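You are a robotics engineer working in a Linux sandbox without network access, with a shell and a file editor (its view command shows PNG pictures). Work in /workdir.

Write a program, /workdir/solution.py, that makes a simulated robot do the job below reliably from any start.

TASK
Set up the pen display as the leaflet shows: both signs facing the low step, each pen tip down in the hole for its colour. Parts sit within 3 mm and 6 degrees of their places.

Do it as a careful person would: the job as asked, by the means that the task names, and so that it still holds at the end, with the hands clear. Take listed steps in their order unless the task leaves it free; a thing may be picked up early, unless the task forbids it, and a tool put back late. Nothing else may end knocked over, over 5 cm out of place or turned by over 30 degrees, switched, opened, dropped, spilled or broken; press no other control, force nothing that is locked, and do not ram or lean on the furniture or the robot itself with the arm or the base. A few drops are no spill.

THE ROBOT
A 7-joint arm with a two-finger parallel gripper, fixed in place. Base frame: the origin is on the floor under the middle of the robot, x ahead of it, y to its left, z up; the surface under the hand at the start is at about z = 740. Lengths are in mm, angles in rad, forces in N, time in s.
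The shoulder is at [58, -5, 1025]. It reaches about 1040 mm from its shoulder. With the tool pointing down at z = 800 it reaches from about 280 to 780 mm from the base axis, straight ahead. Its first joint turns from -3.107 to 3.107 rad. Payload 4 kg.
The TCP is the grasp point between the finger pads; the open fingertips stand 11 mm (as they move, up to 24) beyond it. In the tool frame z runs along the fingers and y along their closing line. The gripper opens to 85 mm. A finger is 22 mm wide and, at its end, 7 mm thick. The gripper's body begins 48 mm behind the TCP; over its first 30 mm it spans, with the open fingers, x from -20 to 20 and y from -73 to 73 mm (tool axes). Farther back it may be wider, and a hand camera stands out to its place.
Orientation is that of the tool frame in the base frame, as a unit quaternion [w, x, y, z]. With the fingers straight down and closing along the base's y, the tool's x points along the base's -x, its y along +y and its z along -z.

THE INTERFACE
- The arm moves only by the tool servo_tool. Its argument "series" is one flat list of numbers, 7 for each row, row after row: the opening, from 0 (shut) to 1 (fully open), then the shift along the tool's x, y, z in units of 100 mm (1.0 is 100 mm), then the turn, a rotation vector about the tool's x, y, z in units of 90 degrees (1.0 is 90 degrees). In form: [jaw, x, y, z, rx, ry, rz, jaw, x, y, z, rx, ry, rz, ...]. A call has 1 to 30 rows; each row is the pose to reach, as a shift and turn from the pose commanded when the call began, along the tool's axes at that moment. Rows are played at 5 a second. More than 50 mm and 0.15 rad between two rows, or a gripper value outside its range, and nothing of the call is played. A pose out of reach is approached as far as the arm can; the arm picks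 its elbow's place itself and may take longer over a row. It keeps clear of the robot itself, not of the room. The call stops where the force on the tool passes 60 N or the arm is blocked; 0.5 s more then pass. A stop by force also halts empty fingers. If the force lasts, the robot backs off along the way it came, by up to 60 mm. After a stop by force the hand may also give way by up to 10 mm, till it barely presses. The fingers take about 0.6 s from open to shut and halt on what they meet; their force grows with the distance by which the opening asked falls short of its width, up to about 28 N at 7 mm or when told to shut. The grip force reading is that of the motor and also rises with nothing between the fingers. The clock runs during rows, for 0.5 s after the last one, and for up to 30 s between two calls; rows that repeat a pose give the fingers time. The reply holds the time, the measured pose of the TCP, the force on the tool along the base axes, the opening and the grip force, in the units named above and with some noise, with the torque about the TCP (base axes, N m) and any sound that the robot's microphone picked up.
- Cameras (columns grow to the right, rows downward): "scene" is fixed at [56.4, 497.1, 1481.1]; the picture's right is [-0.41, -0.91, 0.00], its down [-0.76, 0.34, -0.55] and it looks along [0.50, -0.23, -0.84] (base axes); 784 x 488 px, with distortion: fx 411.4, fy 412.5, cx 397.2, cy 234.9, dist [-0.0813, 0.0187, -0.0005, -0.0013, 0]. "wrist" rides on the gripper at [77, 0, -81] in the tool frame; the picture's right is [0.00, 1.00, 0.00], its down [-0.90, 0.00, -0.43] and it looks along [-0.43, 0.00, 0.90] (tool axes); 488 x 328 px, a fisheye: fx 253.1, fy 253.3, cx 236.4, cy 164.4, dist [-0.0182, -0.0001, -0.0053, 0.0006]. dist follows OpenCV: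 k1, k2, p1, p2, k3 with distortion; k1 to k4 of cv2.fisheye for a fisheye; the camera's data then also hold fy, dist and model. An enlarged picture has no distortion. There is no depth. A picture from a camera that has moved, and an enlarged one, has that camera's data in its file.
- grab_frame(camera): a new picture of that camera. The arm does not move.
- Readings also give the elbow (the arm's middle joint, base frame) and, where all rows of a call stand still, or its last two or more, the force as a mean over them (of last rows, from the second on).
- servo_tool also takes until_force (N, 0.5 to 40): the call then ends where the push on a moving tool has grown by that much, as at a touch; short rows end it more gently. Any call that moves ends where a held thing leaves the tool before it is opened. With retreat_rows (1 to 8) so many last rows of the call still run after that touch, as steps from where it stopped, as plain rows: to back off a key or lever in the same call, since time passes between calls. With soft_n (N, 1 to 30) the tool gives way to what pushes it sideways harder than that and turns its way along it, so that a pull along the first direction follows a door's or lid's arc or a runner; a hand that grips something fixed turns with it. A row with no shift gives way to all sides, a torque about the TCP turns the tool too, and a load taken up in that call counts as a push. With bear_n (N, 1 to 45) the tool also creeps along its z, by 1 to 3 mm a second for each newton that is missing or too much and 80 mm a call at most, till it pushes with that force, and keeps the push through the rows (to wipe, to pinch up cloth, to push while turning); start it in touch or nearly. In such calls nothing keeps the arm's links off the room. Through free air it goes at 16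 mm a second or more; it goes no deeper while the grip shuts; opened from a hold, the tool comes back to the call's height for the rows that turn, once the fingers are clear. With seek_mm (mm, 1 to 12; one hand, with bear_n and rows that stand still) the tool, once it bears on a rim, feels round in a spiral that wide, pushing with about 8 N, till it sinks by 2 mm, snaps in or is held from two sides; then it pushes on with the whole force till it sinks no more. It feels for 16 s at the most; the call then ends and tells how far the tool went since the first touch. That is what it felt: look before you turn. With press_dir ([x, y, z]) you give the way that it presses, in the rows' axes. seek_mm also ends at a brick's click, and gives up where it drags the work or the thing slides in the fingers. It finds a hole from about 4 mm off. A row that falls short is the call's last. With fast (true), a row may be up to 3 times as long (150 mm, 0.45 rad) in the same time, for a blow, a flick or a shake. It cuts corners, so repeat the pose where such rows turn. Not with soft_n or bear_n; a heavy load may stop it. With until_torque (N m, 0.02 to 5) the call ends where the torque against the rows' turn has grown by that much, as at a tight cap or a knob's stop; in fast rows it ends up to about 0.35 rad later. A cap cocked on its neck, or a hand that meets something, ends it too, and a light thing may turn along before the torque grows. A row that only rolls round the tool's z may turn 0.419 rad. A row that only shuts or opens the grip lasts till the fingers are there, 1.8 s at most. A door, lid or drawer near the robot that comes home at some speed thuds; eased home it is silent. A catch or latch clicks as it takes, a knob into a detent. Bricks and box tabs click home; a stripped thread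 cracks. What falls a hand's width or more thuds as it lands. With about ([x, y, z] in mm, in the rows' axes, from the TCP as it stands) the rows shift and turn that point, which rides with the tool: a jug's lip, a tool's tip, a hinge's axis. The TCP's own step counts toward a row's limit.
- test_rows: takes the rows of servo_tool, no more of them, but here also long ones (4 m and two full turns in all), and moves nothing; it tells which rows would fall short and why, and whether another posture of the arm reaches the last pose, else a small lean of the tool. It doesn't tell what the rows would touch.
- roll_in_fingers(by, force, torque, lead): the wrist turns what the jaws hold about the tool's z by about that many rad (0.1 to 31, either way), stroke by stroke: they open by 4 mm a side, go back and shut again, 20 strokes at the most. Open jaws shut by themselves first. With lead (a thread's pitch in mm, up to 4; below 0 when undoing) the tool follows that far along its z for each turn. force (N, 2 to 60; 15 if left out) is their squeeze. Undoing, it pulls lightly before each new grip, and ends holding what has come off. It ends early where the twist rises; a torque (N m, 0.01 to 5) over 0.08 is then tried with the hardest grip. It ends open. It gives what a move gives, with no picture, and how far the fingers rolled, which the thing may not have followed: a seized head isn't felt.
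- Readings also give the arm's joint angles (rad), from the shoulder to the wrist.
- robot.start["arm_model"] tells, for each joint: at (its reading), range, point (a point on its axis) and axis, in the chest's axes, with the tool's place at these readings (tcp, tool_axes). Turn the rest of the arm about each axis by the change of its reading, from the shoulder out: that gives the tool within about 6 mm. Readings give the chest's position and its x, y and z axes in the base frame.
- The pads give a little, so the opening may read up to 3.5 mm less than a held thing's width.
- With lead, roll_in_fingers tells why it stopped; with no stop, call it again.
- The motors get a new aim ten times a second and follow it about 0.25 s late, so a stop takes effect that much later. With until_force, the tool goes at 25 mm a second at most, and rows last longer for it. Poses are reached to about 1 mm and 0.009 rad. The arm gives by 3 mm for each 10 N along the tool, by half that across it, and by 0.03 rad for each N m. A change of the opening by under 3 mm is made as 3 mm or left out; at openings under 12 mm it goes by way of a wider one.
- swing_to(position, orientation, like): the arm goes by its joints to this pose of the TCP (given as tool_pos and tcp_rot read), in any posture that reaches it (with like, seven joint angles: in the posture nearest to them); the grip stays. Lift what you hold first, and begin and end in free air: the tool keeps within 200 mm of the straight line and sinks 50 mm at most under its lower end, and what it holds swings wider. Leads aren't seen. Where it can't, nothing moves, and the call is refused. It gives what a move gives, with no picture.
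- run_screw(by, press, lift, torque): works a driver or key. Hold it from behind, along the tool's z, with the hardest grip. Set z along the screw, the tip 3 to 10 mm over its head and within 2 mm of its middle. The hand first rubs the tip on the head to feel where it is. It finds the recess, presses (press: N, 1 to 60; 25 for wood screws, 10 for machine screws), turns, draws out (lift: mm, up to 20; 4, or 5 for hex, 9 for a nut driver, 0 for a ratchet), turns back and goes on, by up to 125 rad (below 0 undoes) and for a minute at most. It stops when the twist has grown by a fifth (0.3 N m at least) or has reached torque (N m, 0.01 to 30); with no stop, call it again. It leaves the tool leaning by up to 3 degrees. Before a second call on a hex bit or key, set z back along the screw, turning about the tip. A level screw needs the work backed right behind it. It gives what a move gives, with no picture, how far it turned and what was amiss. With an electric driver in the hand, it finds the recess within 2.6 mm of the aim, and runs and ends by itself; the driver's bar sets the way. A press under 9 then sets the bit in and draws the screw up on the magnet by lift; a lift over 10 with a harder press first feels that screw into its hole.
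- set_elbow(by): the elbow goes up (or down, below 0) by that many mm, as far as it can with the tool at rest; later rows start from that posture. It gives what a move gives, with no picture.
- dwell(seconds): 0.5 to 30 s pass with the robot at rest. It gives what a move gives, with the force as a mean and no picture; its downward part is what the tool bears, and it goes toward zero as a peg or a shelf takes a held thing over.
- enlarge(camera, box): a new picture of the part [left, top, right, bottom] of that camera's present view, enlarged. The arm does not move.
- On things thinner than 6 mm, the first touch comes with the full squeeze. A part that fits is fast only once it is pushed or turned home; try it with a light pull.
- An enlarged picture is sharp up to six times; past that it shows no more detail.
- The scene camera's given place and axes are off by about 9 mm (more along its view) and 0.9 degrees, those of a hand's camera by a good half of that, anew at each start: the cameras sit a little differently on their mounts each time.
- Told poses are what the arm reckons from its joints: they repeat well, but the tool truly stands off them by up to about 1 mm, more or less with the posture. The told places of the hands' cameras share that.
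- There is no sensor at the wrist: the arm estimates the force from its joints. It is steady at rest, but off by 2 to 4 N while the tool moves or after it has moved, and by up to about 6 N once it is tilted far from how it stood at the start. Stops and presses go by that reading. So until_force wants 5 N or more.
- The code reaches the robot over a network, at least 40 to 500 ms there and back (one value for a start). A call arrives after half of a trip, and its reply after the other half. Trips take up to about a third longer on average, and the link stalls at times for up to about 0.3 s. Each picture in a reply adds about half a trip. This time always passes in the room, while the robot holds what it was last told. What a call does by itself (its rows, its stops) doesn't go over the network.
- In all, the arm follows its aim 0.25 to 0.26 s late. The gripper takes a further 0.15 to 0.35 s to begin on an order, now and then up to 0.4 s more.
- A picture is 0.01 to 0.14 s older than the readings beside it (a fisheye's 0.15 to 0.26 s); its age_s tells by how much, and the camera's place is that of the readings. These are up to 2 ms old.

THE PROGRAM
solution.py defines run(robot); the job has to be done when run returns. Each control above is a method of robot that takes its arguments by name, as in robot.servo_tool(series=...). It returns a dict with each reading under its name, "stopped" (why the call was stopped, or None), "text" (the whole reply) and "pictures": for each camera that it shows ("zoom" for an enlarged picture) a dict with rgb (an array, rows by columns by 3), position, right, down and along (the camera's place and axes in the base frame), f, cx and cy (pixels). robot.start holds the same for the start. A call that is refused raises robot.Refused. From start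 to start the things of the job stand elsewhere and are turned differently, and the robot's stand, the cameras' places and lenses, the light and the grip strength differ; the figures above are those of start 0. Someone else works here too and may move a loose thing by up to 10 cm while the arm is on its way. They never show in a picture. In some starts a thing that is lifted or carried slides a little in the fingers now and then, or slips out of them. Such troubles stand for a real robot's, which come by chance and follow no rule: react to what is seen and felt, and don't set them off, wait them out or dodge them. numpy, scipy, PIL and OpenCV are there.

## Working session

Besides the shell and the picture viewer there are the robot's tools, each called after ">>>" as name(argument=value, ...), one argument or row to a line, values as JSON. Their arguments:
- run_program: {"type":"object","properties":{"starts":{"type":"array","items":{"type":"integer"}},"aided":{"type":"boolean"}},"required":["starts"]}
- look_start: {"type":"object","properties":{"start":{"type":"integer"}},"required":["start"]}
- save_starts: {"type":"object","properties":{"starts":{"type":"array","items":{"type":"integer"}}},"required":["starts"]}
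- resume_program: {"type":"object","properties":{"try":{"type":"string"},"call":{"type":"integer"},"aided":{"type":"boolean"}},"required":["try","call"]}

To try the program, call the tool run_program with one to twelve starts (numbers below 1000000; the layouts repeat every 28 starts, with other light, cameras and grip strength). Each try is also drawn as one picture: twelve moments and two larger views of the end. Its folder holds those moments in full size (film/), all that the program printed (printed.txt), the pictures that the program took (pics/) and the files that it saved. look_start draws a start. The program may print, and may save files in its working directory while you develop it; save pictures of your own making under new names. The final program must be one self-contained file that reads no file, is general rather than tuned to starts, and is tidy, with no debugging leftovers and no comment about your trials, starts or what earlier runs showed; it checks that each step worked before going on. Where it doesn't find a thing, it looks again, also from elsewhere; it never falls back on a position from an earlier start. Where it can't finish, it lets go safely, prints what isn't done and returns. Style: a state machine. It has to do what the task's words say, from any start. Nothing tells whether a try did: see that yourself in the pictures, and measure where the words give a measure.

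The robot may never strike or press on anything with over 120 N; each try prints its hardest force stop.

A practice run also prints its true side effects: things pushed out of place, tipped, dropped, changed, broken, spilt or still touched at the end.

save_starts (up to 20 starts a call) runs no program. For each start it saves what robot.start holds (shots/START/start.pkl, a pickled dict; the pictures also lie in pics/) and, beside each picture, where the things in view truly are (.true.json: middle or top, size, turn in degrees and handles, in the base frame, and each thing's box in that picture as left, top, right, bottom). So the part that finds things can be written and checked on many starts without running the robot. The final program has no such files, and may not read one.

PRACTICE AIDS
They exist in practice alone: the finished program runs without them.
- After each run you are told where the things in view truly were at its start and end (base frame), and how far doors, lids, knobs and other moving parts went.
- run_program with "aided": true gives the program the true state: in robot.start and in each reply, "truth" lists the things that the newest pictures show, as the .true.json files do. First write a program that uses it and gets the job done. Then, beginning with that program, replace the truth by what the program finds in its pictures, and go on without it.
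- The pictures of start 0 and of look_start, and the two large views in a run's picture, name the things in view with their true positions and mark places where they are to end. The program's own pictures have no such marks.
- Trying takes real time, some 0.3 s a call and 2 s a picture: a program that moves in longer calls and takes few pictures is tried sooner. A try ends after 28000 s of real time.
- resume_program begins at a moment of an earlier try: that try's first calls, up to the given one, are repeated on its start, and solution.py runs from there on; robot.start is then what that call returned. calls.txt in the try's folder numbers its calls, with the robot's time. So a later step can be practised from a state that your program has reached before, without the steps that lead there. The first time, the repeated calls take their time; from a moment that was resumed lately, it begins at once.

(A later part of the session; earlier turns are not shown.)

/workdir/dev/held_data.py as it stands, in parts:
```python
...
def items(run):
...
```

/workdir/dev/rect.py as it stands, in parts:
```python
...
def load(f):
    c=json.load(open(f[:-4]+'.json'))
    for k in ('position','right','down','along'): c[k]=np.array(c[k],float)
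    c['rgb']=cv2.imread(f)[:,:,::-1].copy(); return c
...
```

>>> run_program(
  starts=[1000,1001,1002,1003,1004,1005,1006,1007,1008,1009,1010,1011],
  aided=false,
)

```text
start 1000: the program ran to its end; ended at 804 s after 332 calls; force stops 0; side effects: none; picture: runs/053_start1000/film.png
truly, at the start (base frame, mm): resin base middle [425.0, 399.0, 752.0], turned -139.0 degrees; stepped side middle [210.0, 689.0, 846.0], turned -27.0 degrees; stepped side middle [277.0, 655.0, 846.0], turned -27.0 degrees; riser block middle [341.0, 627.0, 777.0], turned 63.0 degrees; pen rail middle [203.0, 509.0, 770.0], turned -27.0 degrees; pen rail middle [229.0, 560.0, 770.0], turned -27.0 degrees; header sign middle [679.0, 324.0, 775.0], turned -41.0 degrees; price sign middle [636.0, 275.0, 766.0], turned -41.0 degrees; green click pen middle [588.0, 130.0, 830.0], turned -41.0 degrees; blue click pen middle [582.0, 215.0, 830.0], turned -41.0 degrees; purple click pen middle [499.0, 207.0, 830.0], turned -41.0 degrees; red click pen middle [629.0, 173.0, 830.0], turned -41.0 degrees; gold click pen middle [537.0, 255.0, 830.0], turned -41.0 degrees; pink click pen middle [543.0, 170.0, 830.0], turned -41.0 degrees; pen and sign board middle [610.0, 245.0, 769.0], turned -41.0 degrees
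truly, at the end (base frame, mm): resin base middle [425.0, 399.0, 752.0], turned -139.0 degrees; stepped side middle [369.0, 349.0, 852.0], turned -139.0 degrees; stepped side middle [482.0, 447.0, 852.0], turned -139.0 degrees; riser block middle [441.0, 381.0, 777.0], turned 41.0 degrees; pen rail middle [411.0, 416.0, 816.0], turned -139.0 degrees; pen rail middle [440.0, 381.0, 848.0], turned -139.0 degrees; header sign middle [463.0, 356.0, 953.0], turned -139.0 degrees; price sign middle [390.0, 440.0, 784.0], turned -139.0 degrees; green click pen middle [468.0, 407.0, 862.0], turned 41.0 degrees; blue click pen middle [440.0, 383.0, 862.0], turned 41.0 degrees; purple click pen middle [410.0, 356.0, 862.0], turned 41.0 degrees; red click pen middle [442.0, 441.0, 830.0], turned 41.0 degrees; gold click pen middle [413.0, 416.0, 830.0], turned 41.0 degrees; pink click pen middle [381.0, 388.0, 830.0], turned 41.0 degrees; pen and sign board middle [610.0, 245.0, 769.0], turned -41.0 degrees; stand parts board middle [252.0, 605.0, 753.0], turned -27.0 degrees
The pen display is set up.

start 1001: the program ran to its end; ended at 718 s after 337 calls; force stops 0; side effects: none; picture: runs/053_start1001/film.png
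truly, at the start (base frame, mm): resin base middle [483.0, 320.0, 752.0], turned 33.0 degrees; stepped side middle [218.0, 581.0, 846.0], turned -48.0 degrees; stepped side middle [269.0, 526.0, 846.0], turned -48.0 degrees; riser block middle [367.0, 466.0, 777.0], turned 171.0 degrees; pen rail middle [147.0, 415.0, 770.0], turned -48.0 degrees; pen rail middle [190.0, 454.0, 770.0], turned -48.0 degrees; header sign middle [708.0, 169.0, 775.0], turned -50.0 degrees; price sign middle [658.0, 127.0, 766.0], turned -50.0 degrees; green click pen middle [589.0, -8.0, 830.0], turned -50.0 degrees; blue click pen middle [596.0, 76.0, 830.0], turned -50.0 degrees; purple click pen middle [512.0, 81.0, 830.0], turned -50.0 degrees; red click pen middle [636.0, 28.0, 830.0], turned -50.0 degrees; gold click pen middle [557.0, 122.0, 830.0], turned -50.0 degrees; pink click pen middle [550.0, 38.0, 830.0], turned -50.0 degrees; stand parts board middle [227.0, 488.0, 753.0], turned -48.0 degrees; pen display leaflet middle [719.0, 444.0, 873.0], turned -46.0 degrees
truly, at the end (base frame, mm): resin base middle [483.0, 320.0, 752.0], turned 33.0 degrees; stepped side middle [546.0, 361.0, 852.0], turned 33.0 degrees; stepped side middle [419.0, 280.0, 852.0], turned 33.0 degrees; riser block middle [470.0, 341.0, 777.0], turned -148.0 degrees; pen rail middle [495.0, 302.0, 816.0], turned -148.0 degrees; pen rail middle [470.0, 340.0, 848.0], turned -147.0 degrees; header sign middle [452.0, 368.0, 953.0], turned 33.0 degrees; price sign middle [512.0, 275.0, 784.0], turned 33.0 degrees; green click pen middle [437.0, 321.0, 862.0], turned -147.0 degrees; blue click pen middle [470.0, 338.0, 862.0], turned -148.0 degrees; purple click pen middle [503.0, 363.0, 862.0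], turned -148.0 degrees; red click pen middle [459.0, 280.0, 830.0], turned -148.0 degrees; gold click pen middle [493.0, 302.0, 830.0], turned -147.0 degrees; pink click pen middle [528.0, 324.0, 830.0], turned -148.0 degrees; pen display leaflet middle [719.0, 444.0, 873.0], turned -46.0 degrees; pen and sign board middle [627.0, 101.0, 769.0], turned -50.0 degrees
The pen display is set up.

start 1002: the program ran to its end; ended at 826 s after 356 calls; force stops 0; side effects: none; picture: runs/053_start1002/film.png
truly, at the start (base frame, mm): resin base middle [476.0, 323.0, 752.0], turned -31.0 degrees; stepped side middle [191.0, 563.0, 846.0], turned -41.0 degrees; stepped side middle [248.0, 513.0, 846.0], turned -41.0 degrees; riser block middle [303.0, 470.0, 777.0], turned 49.0 degrees; pen rail middle [140.0, 390.0, 770.0], turned -41.0 degrees; pen rail middle [177.0, 433.0, 770.0], turned -41.0 degrees; header sign middle [704.0, 157.0, 775.0], turned -47.0 degrees; price sign middle [657.0, 113.0, 766.0], turned -47.0 degrees; green click pen middle [595.0, -26.0, 830.0], turned -47.0 degrees; blue click pen middle [597.0, 59.0, 830.0], turned -47.0 degrees; purple click pen middle [514.0, 59.0, 830.0], turned -47.0 degrees; red click pen middle [639.0, 13.0, 830.0], turned -47.0 degrees; gold click pen middle [556.0, 103.0, 830.0], turned -47.0 degrees; pink click pen middle [553.0, 18.0, 830.0], turned -47.0 degrees; pen and sign board middle [628.0, 86.0, 769.0], turned -47.0 degrees; stand parts board middle [211.0, 471.0, 753.0], turned -41.0 degrees
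truly, at the end (base frame, mm): resin base middle [476.0, 323.0, 752.0], turned -31.0 degrees; stepped side middle [541.0, 285.0, 852.0], turned -31.0 degrees; stepped side middle [412.0, 363.0, 852.0], turned -31.0 degrees; riser block middle [489.0, 344.0, 777.0], turned -31.0 degrees; pen rail middle [465.0, 305.0, 816.0], turned 149.0 degrees; pen rail middle [489.0, 344.0, 848.0], turned 149.0 degrees; header sign middle [505.0, 372.0, 953.0], turned -31.0 degrees; price sign middle [448.0, 278.0, 784.0], turned -31.0 degrees; green click pen middle [456.0, 363.0, 862.0], turned -121.0 degrees; blue click pen middle [490.0, 343.0, 862.0], turned 149.0 degrees; purple click pen middle [523.0, 325.0, 862.0], turned 149.0 degrees; red click pen middle [431.0, 328.0, 830.0], turned 149.0 degrees; gold click pen middle [465.0, 307.0, 830.0], turned 149.0 degrees; pink click pen middle [499.0, 286.0, 830.0], turned 149.0 degrees; pen display leaflet middle [612.0, 543.0, 873.0], turned -38.0 degrees
carry low rail: the fingers are empty
The pen display is set up.

start 1003: the program ran to its end; ended at 1022 s after 417 calls; force stops 0; side effects: none; picture: runs/053_start1003/film.png
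truly, at the start (base frame, mm): resin base middle [432.0, 329.0, 752.0], turned -132.0 degrees; stepped side middle [238.0, 635.0, 846.0], turned -47.0 degrees; stepped side middle [289.0, 580.0, 846.0], turned -47.0 degrees; riser block middle [382.0, 514.0, 777.0], turned 143.0 degrees; pen rail middle [168.0, 469.0, 770.0], turned -47.0 degrees; pen rail middle [210.0, 507.0, 770.0], turned -47.0 degrees; header sign middle [740.0, 261.0, 775.0], turned -49.0 degrees; price sign middle [691.0, 218.0, 766.0], turned -49.0 degrees; green click pen middle [624.0, 81.0, 830.0], turned -49.0 degrees; blue click pen middle [630.0, 166.0, 830.0], turned -49.0 degrees; purple click pen middle [546.0, 169.0, 830.0], turned -49.0 degrees; red click pen middle [671.0, 118.0, 830.0], turned -49.0 degrees; gold click pen middle [590.0, 211.0, 830.0], turned -49.0 degrees; pink click pen middle [585.0, 126.0, 830.0], turned -49.0 degrees; pen and sign board middle [661.0, 192.0, 769.0], turned -49.0 degrees
truly, at the end (base frame, mm): resin base middle [432.0, 329.0, 752.0], turned -132.0 degrees; stepped side middle [382.0, 273.0, 852.0], turned -132.0 degrees; stepped side middle [483.0, 385.0, 852.0], turned -132.0 degrees; riser block middle [450.0, 313.0, 777.0], turned 48.0 degrees; pen rail middle [415.0, 344.0, 816.0], turned -132.0 degrees; pen rail middle [449.0, 313.0, 848.0], turned -132.0 degrees; header sign middle [474.0, 292.0, 953.0], turned -132.0 degrees; price sign middle [392.0, 366.0, 784.0], turned -132.0 degrees; green click pen middle [474.0, 343.0, 862.0], turned 48.0 degrees; blue click pen middle [451.0, 313.0, 862.0], turned 48.0 degrees; purple click pen middle [527.0, 263.0, 746.0], turned -28.0 degrees; red click pen middle [440.0, 374.0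, 830.0], turned 48.0 degrees; gold click pen middle [417.0, 344.0, 830.0], turned 48.0 degrees; pink click pen middle [386.0, 315.0, 830.0], turned 47.0 degrees; pen and sign board middle [661.0, 191.0, 769.0], turned -49.0 degrees; stand parts board middle [248.0, 542.0, 753.0], turned -47.0 degrees
carry low rail: the fingers are empty
carry purple pen: the fingers are empty
drag purple pen: the fingers cannot get at it
drag purple pen: the fingers cannot get at it
drag purple pen: the fingers cannot get at it
drag purple pen: the fingers cannot get at it
Not done: purple pen

start 1004: the program ran to its end; ended at 707 s after 338 calls; force stops 0; side effects: none; picture: runs/053_start1004/film.png
truly, at the start (base frame, mm): resin base middle [432.0, 359.0, 752.0], turned -120.0 degrees; stepped side middle [183.0, 623.0, 846.0], turned -44.0 degrees; stepped side middle [237.0, 571.0, 846.0], turned -44.0 degrees; riser block middle [290.0, 525.0, 777.0], turned 46.0 degrees; pen rail middle [123.0, 453.0, 770.0], turned -44.0 degrees; pen rail middle [163.0, 494.0, 770.0], turned -44.0 degrees; header sign middle [697.0, 224.0, 775.0], turned -50.0 degrees; price sign middle [647.0, 182.0, 766.0], turned -50.0 degrees; green click pen middle [578.0, 46.0, 830.0], turned -50.0 degrees; blue click pen middle [585.0, 131.0, 830.0], turned -50.0 degrees; purple click pen middle [501.0, 136.0, 830.0], turned -50.0 degrees; red click pen middle [625.0, 83.0, 830.0], turned -50.0 degrees; gold click pen middle [546.0, 177.0, 830.0], turned -50.0 degrees; pink click pen middle [539.0, 92.0, 830.0], turned -50.0 degrees; pen and sign board middle [617.0, 156.0, 769.0], turned -50.0 degrees
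truly, at the end (base frame, mm): resin base middle [432.0, 359.0, 752.0], turned -120.0 degrees; stepped side middle [395.0, 294.0, 852.0], turned -120.0 degrees; stepped side middle [471.0, 424.0, 852.0], turned -120.0 degrees; riser block middle [453.0, 348.0, 777.0], turned 60.0 degrees; pen rail middle [414.0, 370.0, 816.0], turned -120.0 degrees; pen rail middle [453.0, 347.0, 848.0], turned -120.0 degrees; header sign middle [482.0, 331.0, 953.0], turned -120.0 degrees; price sign middle [386.0, 386.0, 784.0], turned -120.0 degrees; green click pen middle [474.0, 381.0, 862.0], turned 60.0 degrees; blue click pen middle [454.0, 345.0, 862.0], turned 60.0 degrees; purple click pen middle [435.0, 313.0, 862.0], turned 60.0 degrees; red click pen middle [435.0, 405.0, 830.0], turned 60.0 degrees; gold click pen middle [415.0, 369.0, 830.0], turned 60.0 degrees; pink click pen middle [394.0, 334.0, 830.0], turned 60.0 degrees; pen display leaflet middle [677.0, 515.0, 873.0], turned -40.0 degrees; pen and sign board middle [617.0, 156.0, 769.0], turned -50.0 degrees
The pen display is set up.

start 1005: the program ran to its end; ended at 760 s after 353 calls; force stops 0; side effects: none; picture: runs/053_start1005/film.png
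truly, at the start (base frame, mm): resin base middle [358.0, 274.0, 752.0], turned 48.0 degrees; stepped side middle [203.0, 629.0, 846.0], turned -57.0 degrees; stepped side middle [244.0, 566.0, 846.0], turned -57.0 degrees; riser block middle [286.0, 510.0, 777.0], turned 33.0 degrees; pen rail middle [107.0, 476.0, 770.0], turned -57.0 degrees; pen rail middle [155.0, 508.0, 770.0], turned -57.0 degrees; header sign middle [700.0, 231.0, 775.0], turned -48.0 degrees; price sign middle [652.0, 188.0, 766.0], turned -48.0 degrees; green click pen middle [586.0, 50.0, 830.0], turned -48.0 degrees; blue click pen middle [591.0, 135.0, 830.0], turned -48.0 degrees; purple click pen middle [507.0, 137.0, 830.0], turned -48.0 degrees; red click pen middle [632.0, 88.0, 830.0], turned -48.0 degrees; gold click pen middle [551.0, 180.0, 830.0], turned -48.0 degrees; pink click pen middle [546.0, 95.0, 830.0], turned -48.0 degrees; pen and sign board middle [622.0, 161.0, 769.0], turned -48.0 degrees
truly, at the end (base frame, mm): resin base middle [358.0, 274.0, 752.0], turned 48.0 degrees; stepped side middle [408.0, 330.0, 852.0], turned 48.0 degrees; stepped side middle [306.0, 220.0, 852.0], turned 48.0 degrees; riser block middle [340.0, 291.0, 777.0], turned 48.0 degrees; pen rail middle [374.0, 260.0, 816.0], turned -132.0 degrees; pen rail middle [340.0, 290.0, 848.0], turned -132.0 degrees; header sign middle [316.0, 313.0, 953.0], turned 47.0 degrees; price sign middle [398.0, 238.0, 784.0], turned 47.0 degrees; green click pen middle [314.0, 259.0, 862.0], turned -132.0 degrees; blue click pen middle [340.0, 292.0, 862.0], turned -133.0 degrees; purple click pen middle [367.0, 321.0, 862.0], turned -133.0 degrees; red click pen middle [345.0, 230.0, 830.0],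 turned -133.0 degrees; gold click pen middle [372.0, 260.0, 830.0], turned -133.0 degrees; pink click pen middle [401.0, 291.0, 830.0], turned -133.0 degrees; pen and sign board middle [621.0, 160.0, 769.0], turned -48.0 degrees
The pen display is set up.

start 1006: the program ran to its end; ended at 710 s after 328 calls; force stops 0; side effects: none; picture: runs/053_start1006/film.png
truly, at the start (base frame, mm): resin base middle [413.0, 279.0, 752.0], turned 45.0 degrees; stepped side middle [251.0, 660.0, 846.0], turned -65.0 degrees; stepped side middle [283.0, 592.0, 846.0], turned -65.0 degrees; riser block middle [305.0, 476.0, 777.0], turned 85.0 degrees; pen rail middle [135.0, 522.0, 770.0], turned -65.0 degrees; pen rail middle [186.0, 546.0, 770.0], turned -65.0 degrees; header sign middle [699.0, 234.0, 775.0], turned -50.0 degrees; price sign middle [650.0, 192.0, 766.0], turned -50.0 degrees; green click pen middle [580.0, 56.0, 830.0], turned -50.0 degrees; blue click pen middle [587.0, 141.0, 830.0], turned -50.0 degrees; purple click pen middle [504.0, 146.0, 830.0], turned -50.0 degrees; red click pen middle [627.0, 93.0, 830.0], turned -50.0 degrees; gold click pen middle [549.0, 187.0, 830.0], turned -50.0 degrees; pink click pen middle [541.0, 102.0, 830.0], turned -50.0 degrees; stand parts board middle [233.0, 568.0, 753.0], turned -65.0 degrees
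truly, at the end (base frame, mm): resin base middle [413.0, 279.0, 752.0], turned 45.0 degrees; stepped side middle [465.0, 334.0, 852.0], turned 45.0 degrees; stepped side middle [359.0, 227.0, 852.0], turned 45.0 degrees; riser block middle [396.0, 297.0, 777.0], turned 45.0 degrees; pen rail middle [428.0, 264.0, 816.0], turned -135.0 degrees; pen rail middle [395.0, 296.0, 848.0], turned -135.0 degrees; header sign middle [372.0, 320.0, 953.0], turned 45.0 degrees; price sign middle [451.0, 242.0, 784.0], turned 45.0 degrees; green click pen middle [365.0, 268.0, 862.0], turned -135.0 degrees; blue click pen middle [394.0, 297.0, 862.0], turned -134.0 degrees; purple click pen middle [423.0, 326.0, 862.0], turned -135.0 degrees; red click pen middle [398.0, 235.0, 830.0], turned -135.0 degrees; gold click pen middle [426.0, 264.0, 830.0], turned -135.0 degrees; pink click pen middle [455.0, 293.0, 830.0], turned -135.0 degrees; pen and sign board middle [619.0, 166.0, 769.0], turned -50.0 degrees
The pen display is set up.

start 1007: the program ran to its end; ended at 713 s after 336 calls; force stops 0; side effects: none; picture: runs/053_start1007/film.png
truly, at the start (base frame, mm): resin base middle [441.0, 266.0, 752.0], turned 52.0 degrees; stepped side middle [203.0, 604.0, 846.0], turned -47.0 degrees; stepped side middle [255.0, 550.0, 846.0], turned -47.0 degrees; riser block middle [322.0, 458.0, 777.0], turned -133.0 degrees; pen rail middle [135.0, 437.0, 770.0], turned -47.0 degrees; pen rail middle [177.0, 476.0, 770.0], turned -47.0 degrees; header sign middle [720.0, 173.0, 775.0], turned -50.0 degrees; price sign middle [671.0, 131.0, 766.0], turned -50.0 degrees; green click pen middle [602.0, -5.0, 830.0], turned -50.0 degrees;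 blue click pen middle [609.0, 79.0, 830.0], turned -50.0 degrees; purple click pen middle [525.0, 84.0, 830.0], turned -50.0 degrees; red click pen middle [648.0, 31.0, 830.0], turned -50.0 degrees; gold click pen middle [570.0, 125.0, 830.0], turned -50.0 degrees; pink click pen middle [563.0, 40.0, 830.0], turned -50.0 degrees; pen and sign board middle [640.0, 105.0, 769.0], turned -50.0 degrees
truly, at the end (base frame, mm): resin base middle [441.0, 266.0, 752.0], turned 52.0 degrees; stepped side middle [486.0, 327.0, 852.0], turned 52.0 degrees; stepped side middle [394.0, 208.0, 852.0], turned 52.0 degrees; riser block middle [422.0, 282.0, 777.0], turned -128.0 degrees; pen rail middle [458.0, 253.0, 816.0], turned -128.0 degrees; pen rail middle [421.0, 282.0, 848.0], turned -128.0 degrees; header sign middle [395.0, 301.0, 953.0], turned 52.0 degrees; price sign middle [483.0, 234.0, 784.0], turned 52.0 degrees; green click pen middle [395.0, 250.0, 862.0], turned -128.0 degrees; blue click pen middle [421.0, 284.0, 862.0], turned -128.0 degrees; purple click pen middle [446.0, 315.0, 862.0], turned -127.0 degrees; red click pen middle [432.0, 223.0, 830.0], turned -128.0 degrees; gold click pen middle [456.0, 254.0, 830.0], turned -128.0 degrees; pink click pen middle [481.0, 284.0, 830.0], turned -127.0 degrees; pen display leaflet middle [655.0, 482.0, 873.0], turned -41.0 degrees; pen and sign board middle [639.0, 104.0, 769.0], turned -50.0 degrees
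The pen display is set up.

start 1008: the program ran to its end; ended at 743 s after 334 calls; force stops 0; side effects: none; picture: runs/053_start1008/film.png
truly, at the start (base frame, mm): resin base middle [396.0, 83.0, 752.0], turned -9.0 degrees; stepped side middle [545.0, 426.0, 846.0], turned -105.0 degrees; stepped side middle [526.0, 354.0, 846.0], turned -105.0 degrees; riser block middle [526.0, 273.0, 777.0], turned 54.0 degrees; pen rail middle [367.0, 396.0, 770.0], turned -105.0 degrees; pen rail middle [422.0, 382.0, 770.0], turned -105.0 degrees; header sign middle [570.0, -180.0, 775.0], turned -90.0 degrees; price sign middle [505.0, -180.0, 766.0], turned -90.0 degrees; green click pen middle [365.0, -239.0, 830.0], turned -90.0 degrees; blue click pen middle [425.0, -179.0, 830.0], turned -90.0 degrees; purple click pen middle [364.0, -121.0, 830.0], turned -90.0 degrees; red click pen middle [424.0, -241.0, 830.0], turned -90.0 degrees; gold click pen middle [425.0, -119.0, 830.0], turned -90.0 degrees; pink click pen middle [365.0, -179.0, 830.0], turned -90.0 degrees; pen and sign board middle [465.0, -180.0, 769.0], turned -90.0 degrees; pen display leaflet middle [773.0, 195.0, 873.0], turned -89.0 degrees
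truly, at the end (base frame, mm): resin base middle [396.0, 83.0, 752.0], turned -9.0 degrees; stepped side middle [470.0, 72.0, 852.0], turned -9.0 degrees; stepped side middle [322.0, 96.0, 852.0], turned -9.0 degrees; riser block middle [399.0, 107.0, 777.0], turned -9.0 degrees; pen rail middle [393.0, 62.0, 816.0], turned 171.0 degrees; pen rail middle [400.0, 107.0, 848.0], turned 171.0 degrees; header sign middle [405.0, 139.0, 953.0], turned -9.0 degrees; price sign middle [387.0, 30.0, 784.0], turned -9.0 degrees; green click pen middle [361.0, 112.0, 862.0], turned 171.0 degrees; blue click pen middle [398.0, 106.0, 862.0], turned 171.0 degrees; purple click pen middle [440.0, 102.0, 862.0], turned 171.0 degrees; red click pen middle [352.0, 70.0, 830.0], turned 171.0 degrees; gold click pen middle [392.0, 63.0, 830.0], turned 172.0 degrees; pink click pen middle [433.0, 54.0, 830.0], turned 171.0 degrees; pen and sign board middle [465.0, -180.0, 769.0], turned -90.0 degrees
The pen display is set up.

start 1009: the program ran to its end; ended at 1214 s after 510 calls; force stops 0; side effects: none; picture: runs/053_start1009/film.png
truly, at the start (base frame, mm): resin base middle [508.0, 450.0, 752.0], turned -153.0 degrees; stepped side middle [292.0, 702.0, 846.0], turned -51.0 degrees; stepped side middle [340.0, 644.0, 846.0], turned -51.0 degrees; riser block middle [388.0, 593.0, 777.0], turned 39.0 degrees; pen rail middle [213.0, 540.0, 770.0], turned -51.0 degrees; pen rail middle [257.0, 576.0, 770.0], turned -51.0 degrees; header sign middle [761.0, 316.0, 775.0], turned -42.0 degrees; price sign middle [717.0, 268.0, 766.0], turned -42.0 degrees; green click pen middle [666.0, 125.0, 830.0], turned -42.0 degrees; blue click pen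 middle [662.0, 209.0, 830.0], turned -42.0 degrees; purple click pen middle [579.0, 203.0, 830.0], turned -42.0 degrees; red click pen middle [708.0, 167.0, 830.0], turned -42.0 degrees; gold click pen middle [618.0, 250.0, 830.0], turned -42.0 degrees; pink click pen middle [622.0, 165.0, 830.0], turned -42.0 degrees; pen and sign board middle [690.0, 238.0, 769.0], turned -42.0 degrees
truly, at the end (base frame, mm): resin base middle [508.0, 450.0, 752.0], turned -153.0 degrees; stepped side middle [441.0, 416.0, 852.0], turned -154.0 degrees; stepped side middle [575.0, 483.0, 852.0], turned -154.0 degrees; riser block middle [518.0, 429.0, 777.0], turned 27.0 degrees; pen rail middle [498.0, 471.0, 816.0], turned -153.0 degrees; pen rail middle [519.0, 430.0, 848.0], turned -153.0 degrees; header sign middle [533.0, 400.0, 953.0], turned -153.0 degrees; price sign middle [484.0, 499.0, 784.0], turned -153.0 degrees; green click pen middle [555.0, 450.0, 862.0], turned 26.0 degrees; blue click pen middle [517.0, 430.0, 862.0], turned 27.0 degrees; purple click pen middle [483.0, 413.0, 862.0], turned 27.0 degrees; red click pen middle [535.0, 491.0, 830.0], turned 27.0 degrees; gold click pen middle [499.0, 473.0, 830.0], turned 26.0 degrees; pink click pen middle [461.0, 454.0, 830.0], turned 27.0 degrees; pen display leaflet middle [696.0, 669.0, 873.0], turned -48.0 degrees; stand parts board middle [297.0, 609.0, 753.0], turned -51.0 degrees
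approach riser: it is not where it was
carry high rail: the fingers are empty
carry price sign: the fingers are empty
The pen display is set up.

start 1010: the program ran to its end; ended at 727 s after 331 calls; force stops 0; side effects: none; picture: runs/053_start1010/film.png
truly, at the start (base frame, mm): resin base middle [332.0, 449.0, 752.0], turned 133.0 degrees; stepped side middle [184.0, 796.0, 846.0], turned -53.0 degrees; stepped side middle [229.0, 736.0, 846.0], turned -53.0 degrees; riser block middle [330.0, 651.0, 774.0], turned -64.0 degrees; pen rail middle [97.0, 637.0, 770.0], turned -53.0 degrees; pen rail middle [143.0, 672.0, 770.0], turned -53.0 degrees; header sign middle [666.0, 339.0, 775.0], turned -49.0 degrees; price sign middle [617.0, 296.0, 766.0], turned -49.0 degrees; green click pen middle [550.0, 160.0, 830.0], turned -49.0 degrees; blue click pen middle [556.0, 244.0, 830.0], turned -49.0 degrees; purple click pen middle [472.0, 248.0, 830.0], turned -49.0 degrees; red click pen middle [596.0, 197.0, 830.0], turned -49.0 degrees; gold click pen middle [516.0, 290.0, 830.0], turned -49.0 degrees; pink click pen middle [511.0, 205.0, 830.0], turned -49.0 degrees; pen and sign board middle [587.0, 270.0, 769.0], turned -49.0 degrees
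truly, at the end (base frame, mm): resin base middle [332.0, 449.0, 752.0], turned 133.0 degrees; stepped side middle [280.0, 503.0, 852.0], turned 133.0 degrees; stepped side middle [382.0, 393.0, 852.0], turned 133.0 degrees; riser block middle [314.0, 433.0, 777.0], turned -47.0 degrees; pen rail middle [347.0, 464.0, 816.0], turned -47.0 degrees; pen rail middle [314.0, 432.0, 848.0], turned -47.0 degrees; header sign middle [290.0, 410.0, 953.0], turned 133.0 degrees; price sign middle [371.0, 486.0, 784.0], turned 133.0 degrees; green click pen middle [341.0, 401.0, 862.0], turned -47.0 degrees; blue click pen middle [314.0, 431.0, 862.0], turned -47.0 degrees; purple click pen middle [286.0, 461.0, 862.0], turned -47.0 degrees; red click pen middle [374.0, 433.0, 830.0], turned -47.0 degrees; gold click pen middle [346.0, 464.0, 830.0], turned -47.0 degrees; pink click pen middle [320.0, 491.0, 830.0], turned -47.0 degrees; pen display leaflet middle [651.0, 598.0, 873.0], turned -42.0 degrees
The pen display is set up.

start 1011: the program ran to its end; ended at 725 s after 352 calls; force stops 0; side effects: none; picture: runs/053_start1011/film.png
truly, at the start (base frame, mm): resin base middle [430.0, 335.0, 752.0], turned -112.0 degrees; stepped side middle [268.0, 667.0, 846.0], turned -53.0 degrees; stepped side middle [313.0, 607.0, 846.0], turned -53.0 degrees; riser block middle [373.0, 514.0, 777.0], turned -140.0 degrees; pen rail middle [182.0, 508.0, 770.0], turned -53.0 degrees; pen rail middle [227.0, 542.0, 770.0], turned -53.0 degrees; header sign middle [742.0, 205.0, 775.0], turned -45.0 degrees; price sign middle [697.0, 159.0, 766.0], turned -45.0 degrees; green click pen middle [639.0, 18.0, 830.0], turned -45.0 degrees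; blue click pen middle [639.0, 103.0, 830.0], turned -45.0 degrees; purple click pen middle [555.0, 101.0, 830.0], turned -45.0 degrees; red click pen middle [682.0, 58.0, 830.0], turned -45.0 degrees; gold click pen middle [596.0, 146.0, 830.0], turned -45.0 degrees; pink click pen middle [596.0, 61.0, 830.0], turned -45.0 degrees; pen and sign board middle [668.0, 131.0, 769.0], turned -45.0 degrees; pen display leaflet middle [729.0, 534.0, 873.0], turned -43.0 degrees
truly, at the end (base frame, mm): resin base middle [430.0, 335.0, 752.0], turned -112.0 degrees; stepped side middle [402.0, 265.0, 852.0], turned -112.0 degrees; stepped side middle [459.0, 404.0, 852.0], turned -112.0 degrees; riser block middle [452.0, 326.0, 777.0], turned -112.0 degrees; pen rail middle [409.0, 343.0, 816.0], turned -112.0 degrees; pen rail middle [452.0, 326.0, 848.0], turned -112.0 degrees; header sign middle [483.0, 313.0, 953.0], turned -112.0 degrees; price sign middle [380.0, 355.0, 784.0], turned -112.0 degrees; green click pen middle [469.0, 364.0, 862.0], turned 68.0 degrees; blue click pen middle [450.0, 325.0, 862.0], turned 68.0 degrees; purple click pen middle [439.0, 290.0, 862.0], turned 68.0 degrees; red click pen middle [422.0, 379.0, 830.0], turned 68.0 degrees; gold click pen middle [407.0, 342.0, 830.0], turned 68.0 degrees; pink click pen middle [395.0, 304.0, 830.0], turned 68.0 degrees; pen display leaflet middle [729.0, 534.0, 873.0], turned -43.0 degrees
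The pen display is set up.
```

```bash
ls /workdir/runs/053_start1003 /workdir/runs/053_start1003/film; cat /workdir/runs/053_start1003/printed.txt; cd /workdir/dev && cat > meas.py <<'E'
import numpy as np, sys
# start: base(x,y,yaw), side, side, riser, low, high, header, price (x,y,z,yaw), six pens (x,y,z)
D={}
for line in open(sys.argv[1]):
    k,*v=line.split('|')
    if v: D[k.strip()]=[np.array(p.split(),float) for p in v]
W=dict(sideA=(75,0,852),sideB=(-75,0,852),riser=(0,24,777),low=(0,-22,816),high=(0,24,848),header=(0,57,953),price=(0,-54,784),
       green=(-40,24,862),blue=(0,24,862),purple=(40,24,862),red=(-40,-22,830),gold=(0,-22,830),pink=(40,-22,830))
for k,(b,*ps) in D.items():
    a=np.radians(b[2]); R=np.array([[np.cos(a),np.sin(a)],[-np.sin(a),np.cos(a)]]); d=[];ang=[]
    for (n,w),p in zip(W.items(),ps):
        l=R@(p[:2]-b[:2])
        if n.startswith('side'): l[0]=abs(l[0]); w=(75,1,852)
        d.append(np.linalg.norm(np.r_[l,p[2]]-w))
        if len(p)>3:
            per=180 if n in('riser','low','high') else 360
            ang.append(abs((p[3]-b[2]+per/2)%per-per/2))
    print(k,'parts max %.1f mm %.0f deg'%(max(d[:7]),max(ang)),'pens',np.round(d[7:],1))
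E
cat > b53.txt <<'E'
1000|425 399 -139|369 349 852 -139|482 447 852 -139|441 381 777 41|411 416 816 -139|440 381 848 -139|463 356 953 -139|390 440 784 -139|468 407 862|440 383 862|410 356 862|442 441 830|413 416 830|381 388 830
1001|483 320 33|546 361 852 33|419 280 852 33|470 341 777 -148|495 302 816 -148|470 340 848 -147|452 368 953 33|512 275 784 33|437 321 862|470 338 862|503 363 862|459 280 830|493 302 830|528 324 830
1002|476 323 -31|541 285 852 -31|412 363 852 -31|489 344 777 -31|465 305 816 149|489 344 848 149|505 372 953 -31|448 278 784 -31|456 363 862|490 343 862|523 325 862|431 328 830|465 307 830|499 286 830
1003|432 329 -132|382 273 852 -132|483 385 852 -132|450 313 777 48|415 344 816 -132|449 313 848 -132|474 292 953 -132|392 366 784 -132|474 343 862|451 313 862|527 263 746|440 374 830|417 344 830|386 315 830
1004|432 359 -120|395 294 852 -120|471 424 852 -120|453 348 777 60|414 370 816 -120|453 347 848 -120|482 331 953 -120|386 386 784 -120|474 381 862|454 345 862|435 313 862|435 405 830|415 369 830|394 334 830
1005|358 274 48|408 330 852 48|306 220 852 48|340 291 777 48|374 260 816 -132|340 290 848 -132|316 313 953 47|398 238 784 47|314 259 862|340 292 862|367 321 862|345 230 830|372 260 830|401 291 830
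1006|413 279 45|465 334 852 45|359 227 852 45|396 297 777 45|428 264 816 -135|395 296 848 -135|372 320 953 45|451 242 784 45|365 268 862|394 297 862|423 326 862|398 235 830|426 264 830|455 293 830
1007|441 266 52|486 327 852 52|394 208 852 52|422 282 777 -128|458 253 816 -128|421 282 848 -128|395 301 953 52|483 234 784 52|395 250 862|421 284 862|446 315 862|432 223 830|456 254 830|481 284 830
1008|396 83 -9|470 72 852 -9|322 96 852 -9|399 107 777 -9|393 62 816 171|400 107 848 171|405 139 953 -9|387 30 784 -9|361 112 862|398 106 862|440 102 862|352 70 830|392 63 830|433 54 830
1009|508 450 -153|441 416 852 -154|575 483 852 -154|518 429 777 27|498 471 816 -153|519 430 848 -153|533 400 953 -153|484 499 784 -153|555 450 862|517 430 862|483 413 862|535 491 830|499 473 830|461 454 830
1010|332 449 133|280 503 852 133|382 393 852 133|314 433 777 -47|347 464 816 -47|314 432 848 -47|290 410 953 133|371 486 784 133|341 401 862|314 431 862|286 461 862|374 433 830|346 464 830|320 491 830
1011|430 335 -112|402 265 852 -112|459 404 852 -112|452 326 777 -112|409 343 816 -112|452 326 848 -112|483 313 953 -112|380 355 784 -112|469 364 862|450 325 862|439 290 862|422 379 830|407 342 830|395 304 830
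E
python3 meas.py b53.txt
```

```text
/workdir/runs/053_start1003:
calls.txt
film
film.png
pics
printed.txt
solution.py

/workdir/runs/053_start1003/film:
00_0s.png
01_29s.png
02_106s.png
03_139s.png
04_178s.png
05_252s.png
06_320s.png
07_441s.png
08_546s.png
09_673s.png
10_937s.png
11_1022s.png
carry low rail: the fingers are empty
carry purple pen: the fingers are empty
drag purple pen: the fingers cannot get at it
drag purple pen: the fingers cannot get at it
drag purple pen: the fingers cannot get at it
drag purple pen: the fingers cannot get at it
Not done: purple pen
1000 parts max 0.8 mm 0 deg pens [2.9 2.2 1.5 1.5 2.5 1.5]
1001 parts max 0.9 mm 1 deg pens [2.7 2.1 1.2 2.4 2.  0.8]
1002 parts max 1.3 mm 0 deg pens [2.3 1.7 2.1 3.3 2.9 2.5]
1003 parts max 1.2 mm 0 deg pens [  2.6   1.2 157.1   2.5   1.4   3.1]
1004 parts max 1.1 mm 0 deg pens [1.4 2.3 2.3 2.1 2.3 1.7]
1005 parts max 1.5 mm 1 deg pens [1.5 1.9 1.2 2.6 2.5 2. ]
1006 parts max 1.3 mm 0 deg pens [2.8 2.3 2.2 2.3 2.6 2.2]
1007 parts max 1.6 mm 0 deg pens [2.6 3.4 2.8 2.7 2.8 2. ]
1008 parts max 0.9 mm 0 deg pens [1.2 1.9 1.7 2.7 1.8 1.4]
1009 parts max 1.4 mm 1 deg pens [3.3 2.3 2.6 3.5 3.5 2.9]
1010 parts max 1.1 mm 0 deg pens [2.5 1.7 1.5 2.2 2.1 2.4]
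1011 parts max 0.8 mm 0 deg pens [2.  2.5 2.  2.9 2.9 2.2]
```

View /workdir/runs/053_start1003/film.png

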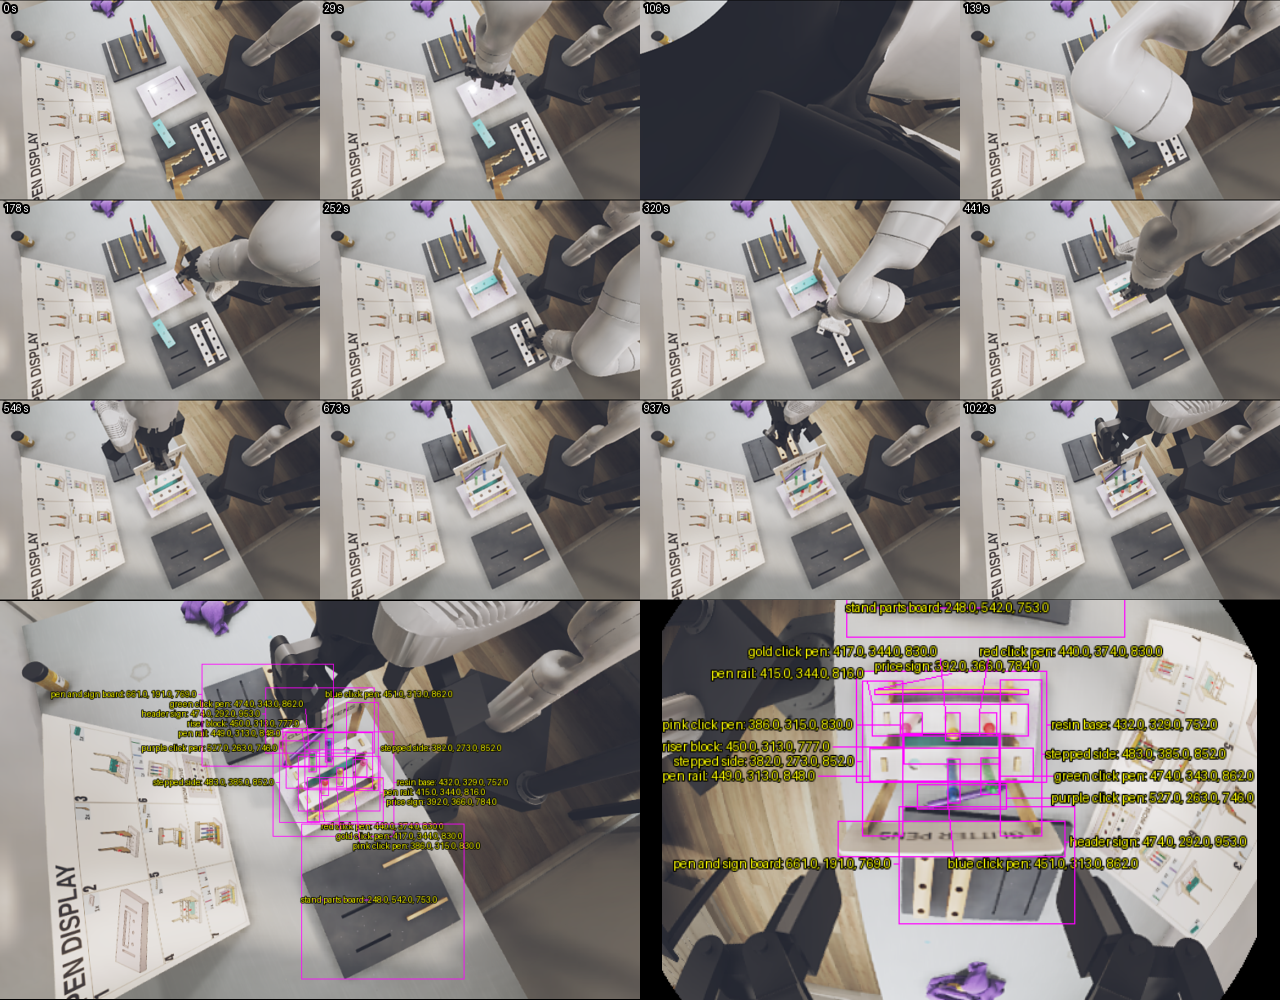

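```bash
cd /workdir/dev && python3 -c "
import json
t=json.load(open('/workdir/shots/0/pics/000_scene.true.json'))
for x in t['things'][:20]:
    if 'pen' in x['name'] or 'base' in x['name']: print({k:v for k,v in x.items() if k!='box'})
" | head -8; cat > meas2.py <<'E'
import numpy as np, sys
from scipy.optimize import least_squares
D={}
for line in open(sys.argv[1]):
    k,*v=line.split('|')
    if v: D[k.strip()]=[np.array(p.split(),float) for p in v]
pens=np.array([(-40,24),(0,24),(40,24),(-40,-22),(0,-22),(40,-22)],float)
rng=np.random.default_rng(0); allr=[]
for k,(b,*ps) in D.items():
    P=np.array([p[:2] for p in ps[7:]])
    n=20000
    B=b+rng.uniform(-.5,.5,(n,3)); a=np.radians(B[:,2])
    w=np.stack([np.cos(a)[:,None]*pens[:,0]-np.sin(a)[:,None]*pens[:,1],np.sin(a)[:,None]*pens[:,0]+np.cos(a)[:,None]*pens[:,1]],-1)+B[:,None,:2]
    d=np.linalg.norm(P+rng.uniform(-.5,.5,(n,6,2))-w,axis=2)
    print(k,' '.join(f"{lo:.1f}-{hi:.1f}" for lo,hi in zip(d.min(0),d.max(0))), ' least possible worst pen: %.1f'%d.max(1).min())
    allr+=[x for x in np.median(d,0) if x<10]
print(np.mean(allr),np.std(allr))
E
python3 meas2.py b53.txt
grep -h "END .* pen" ../runs/05[12]_start*/log.txt | awk '{print $(NF-1), $NF}' | awk '$1<6' | sort | uniq -c | awk '{t[$3]+=$1; s[$3]+=$1*$2} END{for(k in t) print "tilt",k,"n",t[k],"mean offset",s[k]/t[k]}'
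```

```text
{'name': 'resin base', 'centre': [396.0, 83.0, 752.0], 'size': [240.0, 160.0, 24.0], 'yaw': -9.0, 'tilt': 0, 'foot_top_z': [740.0, 764.0]}
{'name': 'pen rail', 'centre': [367.0, 396.0, 770.0], 'size': [180.0, 36.0, 8.0], 'yaw': -105.0, 'tilt': 0, 'foot_top_z': [766.0, 774.0]}
{'name': 'pen rail', 'centre': [422.0, 382.0, 770.0], 'size': [180.0, 36.0, 8.0], 'yaw': -105.0, 'tilt': 0, 'foot_top_z': [766.0, 774.0]}
{'name': 'green click pen', 'centre': [365.0, -239.0, 830.0], 'size': [11.0, 11.0, 145.0], 'yaw': -90.0, 'tilt': 1, 'foot_top_z': [758.0, 903.0]}
{'name': 'blue click pen', 'centre': [425.0, -179.0, 830.0], 'size': [11.0, 11.0, 145.0], 'yaw': -90.0, 'tilt': 1, 'foot_top_z': [758.0, 903.0]}
{'name': 'purple click pen', 'centre': [364.0, -121.0, 830.0], 'size': [11.0, 11.0, 145.0], 'yaw': -90.0, 'tilt': 1, 'foot_top_z': [758.0, 903.0]}
{'name': 'red click pen', 'centre': [424.0, -241.0, 830.0], 'size': [11.0, 11.0, 145.0], 'yaw': -90.0, 'tilt': 1, 'foot_top_z': [758.0, 903.0]}
{'name': 'gold click pen', 'centre': [425.0, -119.0, 830.0], 'size': [11.0, 11.0, 145.0], 'yaw': -90.0, 'tilt': 1, 'foot_top_z': [758.0, 903.0]}
1000 1.9-4.1 1.0-3.5 0.3-2.9 0.0-3.1 1.3-3.8 0.1-3.0  least possible worst pen: 2.2
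1001 1.4-4.2 1.1-3.3 0.1-2.7 1.2-3.9 0.9-3.3 0.0-2.3  least possible worst pen: 1.9
1002 0.9-3.6 0.5-3.1 0.7-3.5 2.0-4.7 1.8-4.0 1.3-3.7  least possible worst pen: 2.1
1003 1.5-3.9 0.1-2.4 104.5-107.2 1.1-3.9 0.3-2.6 1.8-4.5  least possible worst pen: 104.5
1004 0.0-2.8 1.1-3.7 0.9-3.8 0.7-3.5 1.1-3.5 0.1-3.3  least possible worst pen: 1.7
1005 0.1-3.0 0.9-3.1 0.2-2.5 1.3-4.1 1.3-3.7 0.7-3.5  least possible worst pen: 1.7
1006 1.7-4.1 1.0-3.5 0.8-3.7 1.0-3.6 1.5-3.8 0.8-3.8  least possible worst pen: 1.9
1007 1.4-4.0 2.2-4.6 1.7-4.2 1.2-4.2 1.5-4.0 0.9-3.2  least possible worst pen: 2.3
1008 0.0-2.6 0.6-3.2 0.3-3.1 1.3-4.2 0.7-3.1 0.1-2.7  least possible worst pen: 1.6
1009 1.9-4.6 1.1-3.6 1.4-3.9 2.3-4.7 2.4-4.9 1.5-4.3  least possible worst pen: 2.6
1010 1.4-3.9 0.6-2.9 0.2-3.0 0.7-3.8 1.0-3.2 1.2-3.8  least possible worst pen: 1.6
1011 0.8-3.2 1.2-3.8 0.5-3.5 1.4-4.4 1.7-4.2 0.9-3.6  least possible worst pen: 2.1
2.2851526148425205 0.5848347957968764
tilt 1 n 16 mean offset 1.85
tilt 2 n 46 mean offset 2.10435
tilt 3 n 8 mean offset 2.2625
tilt 4 n 2 mean offset 1.65
```

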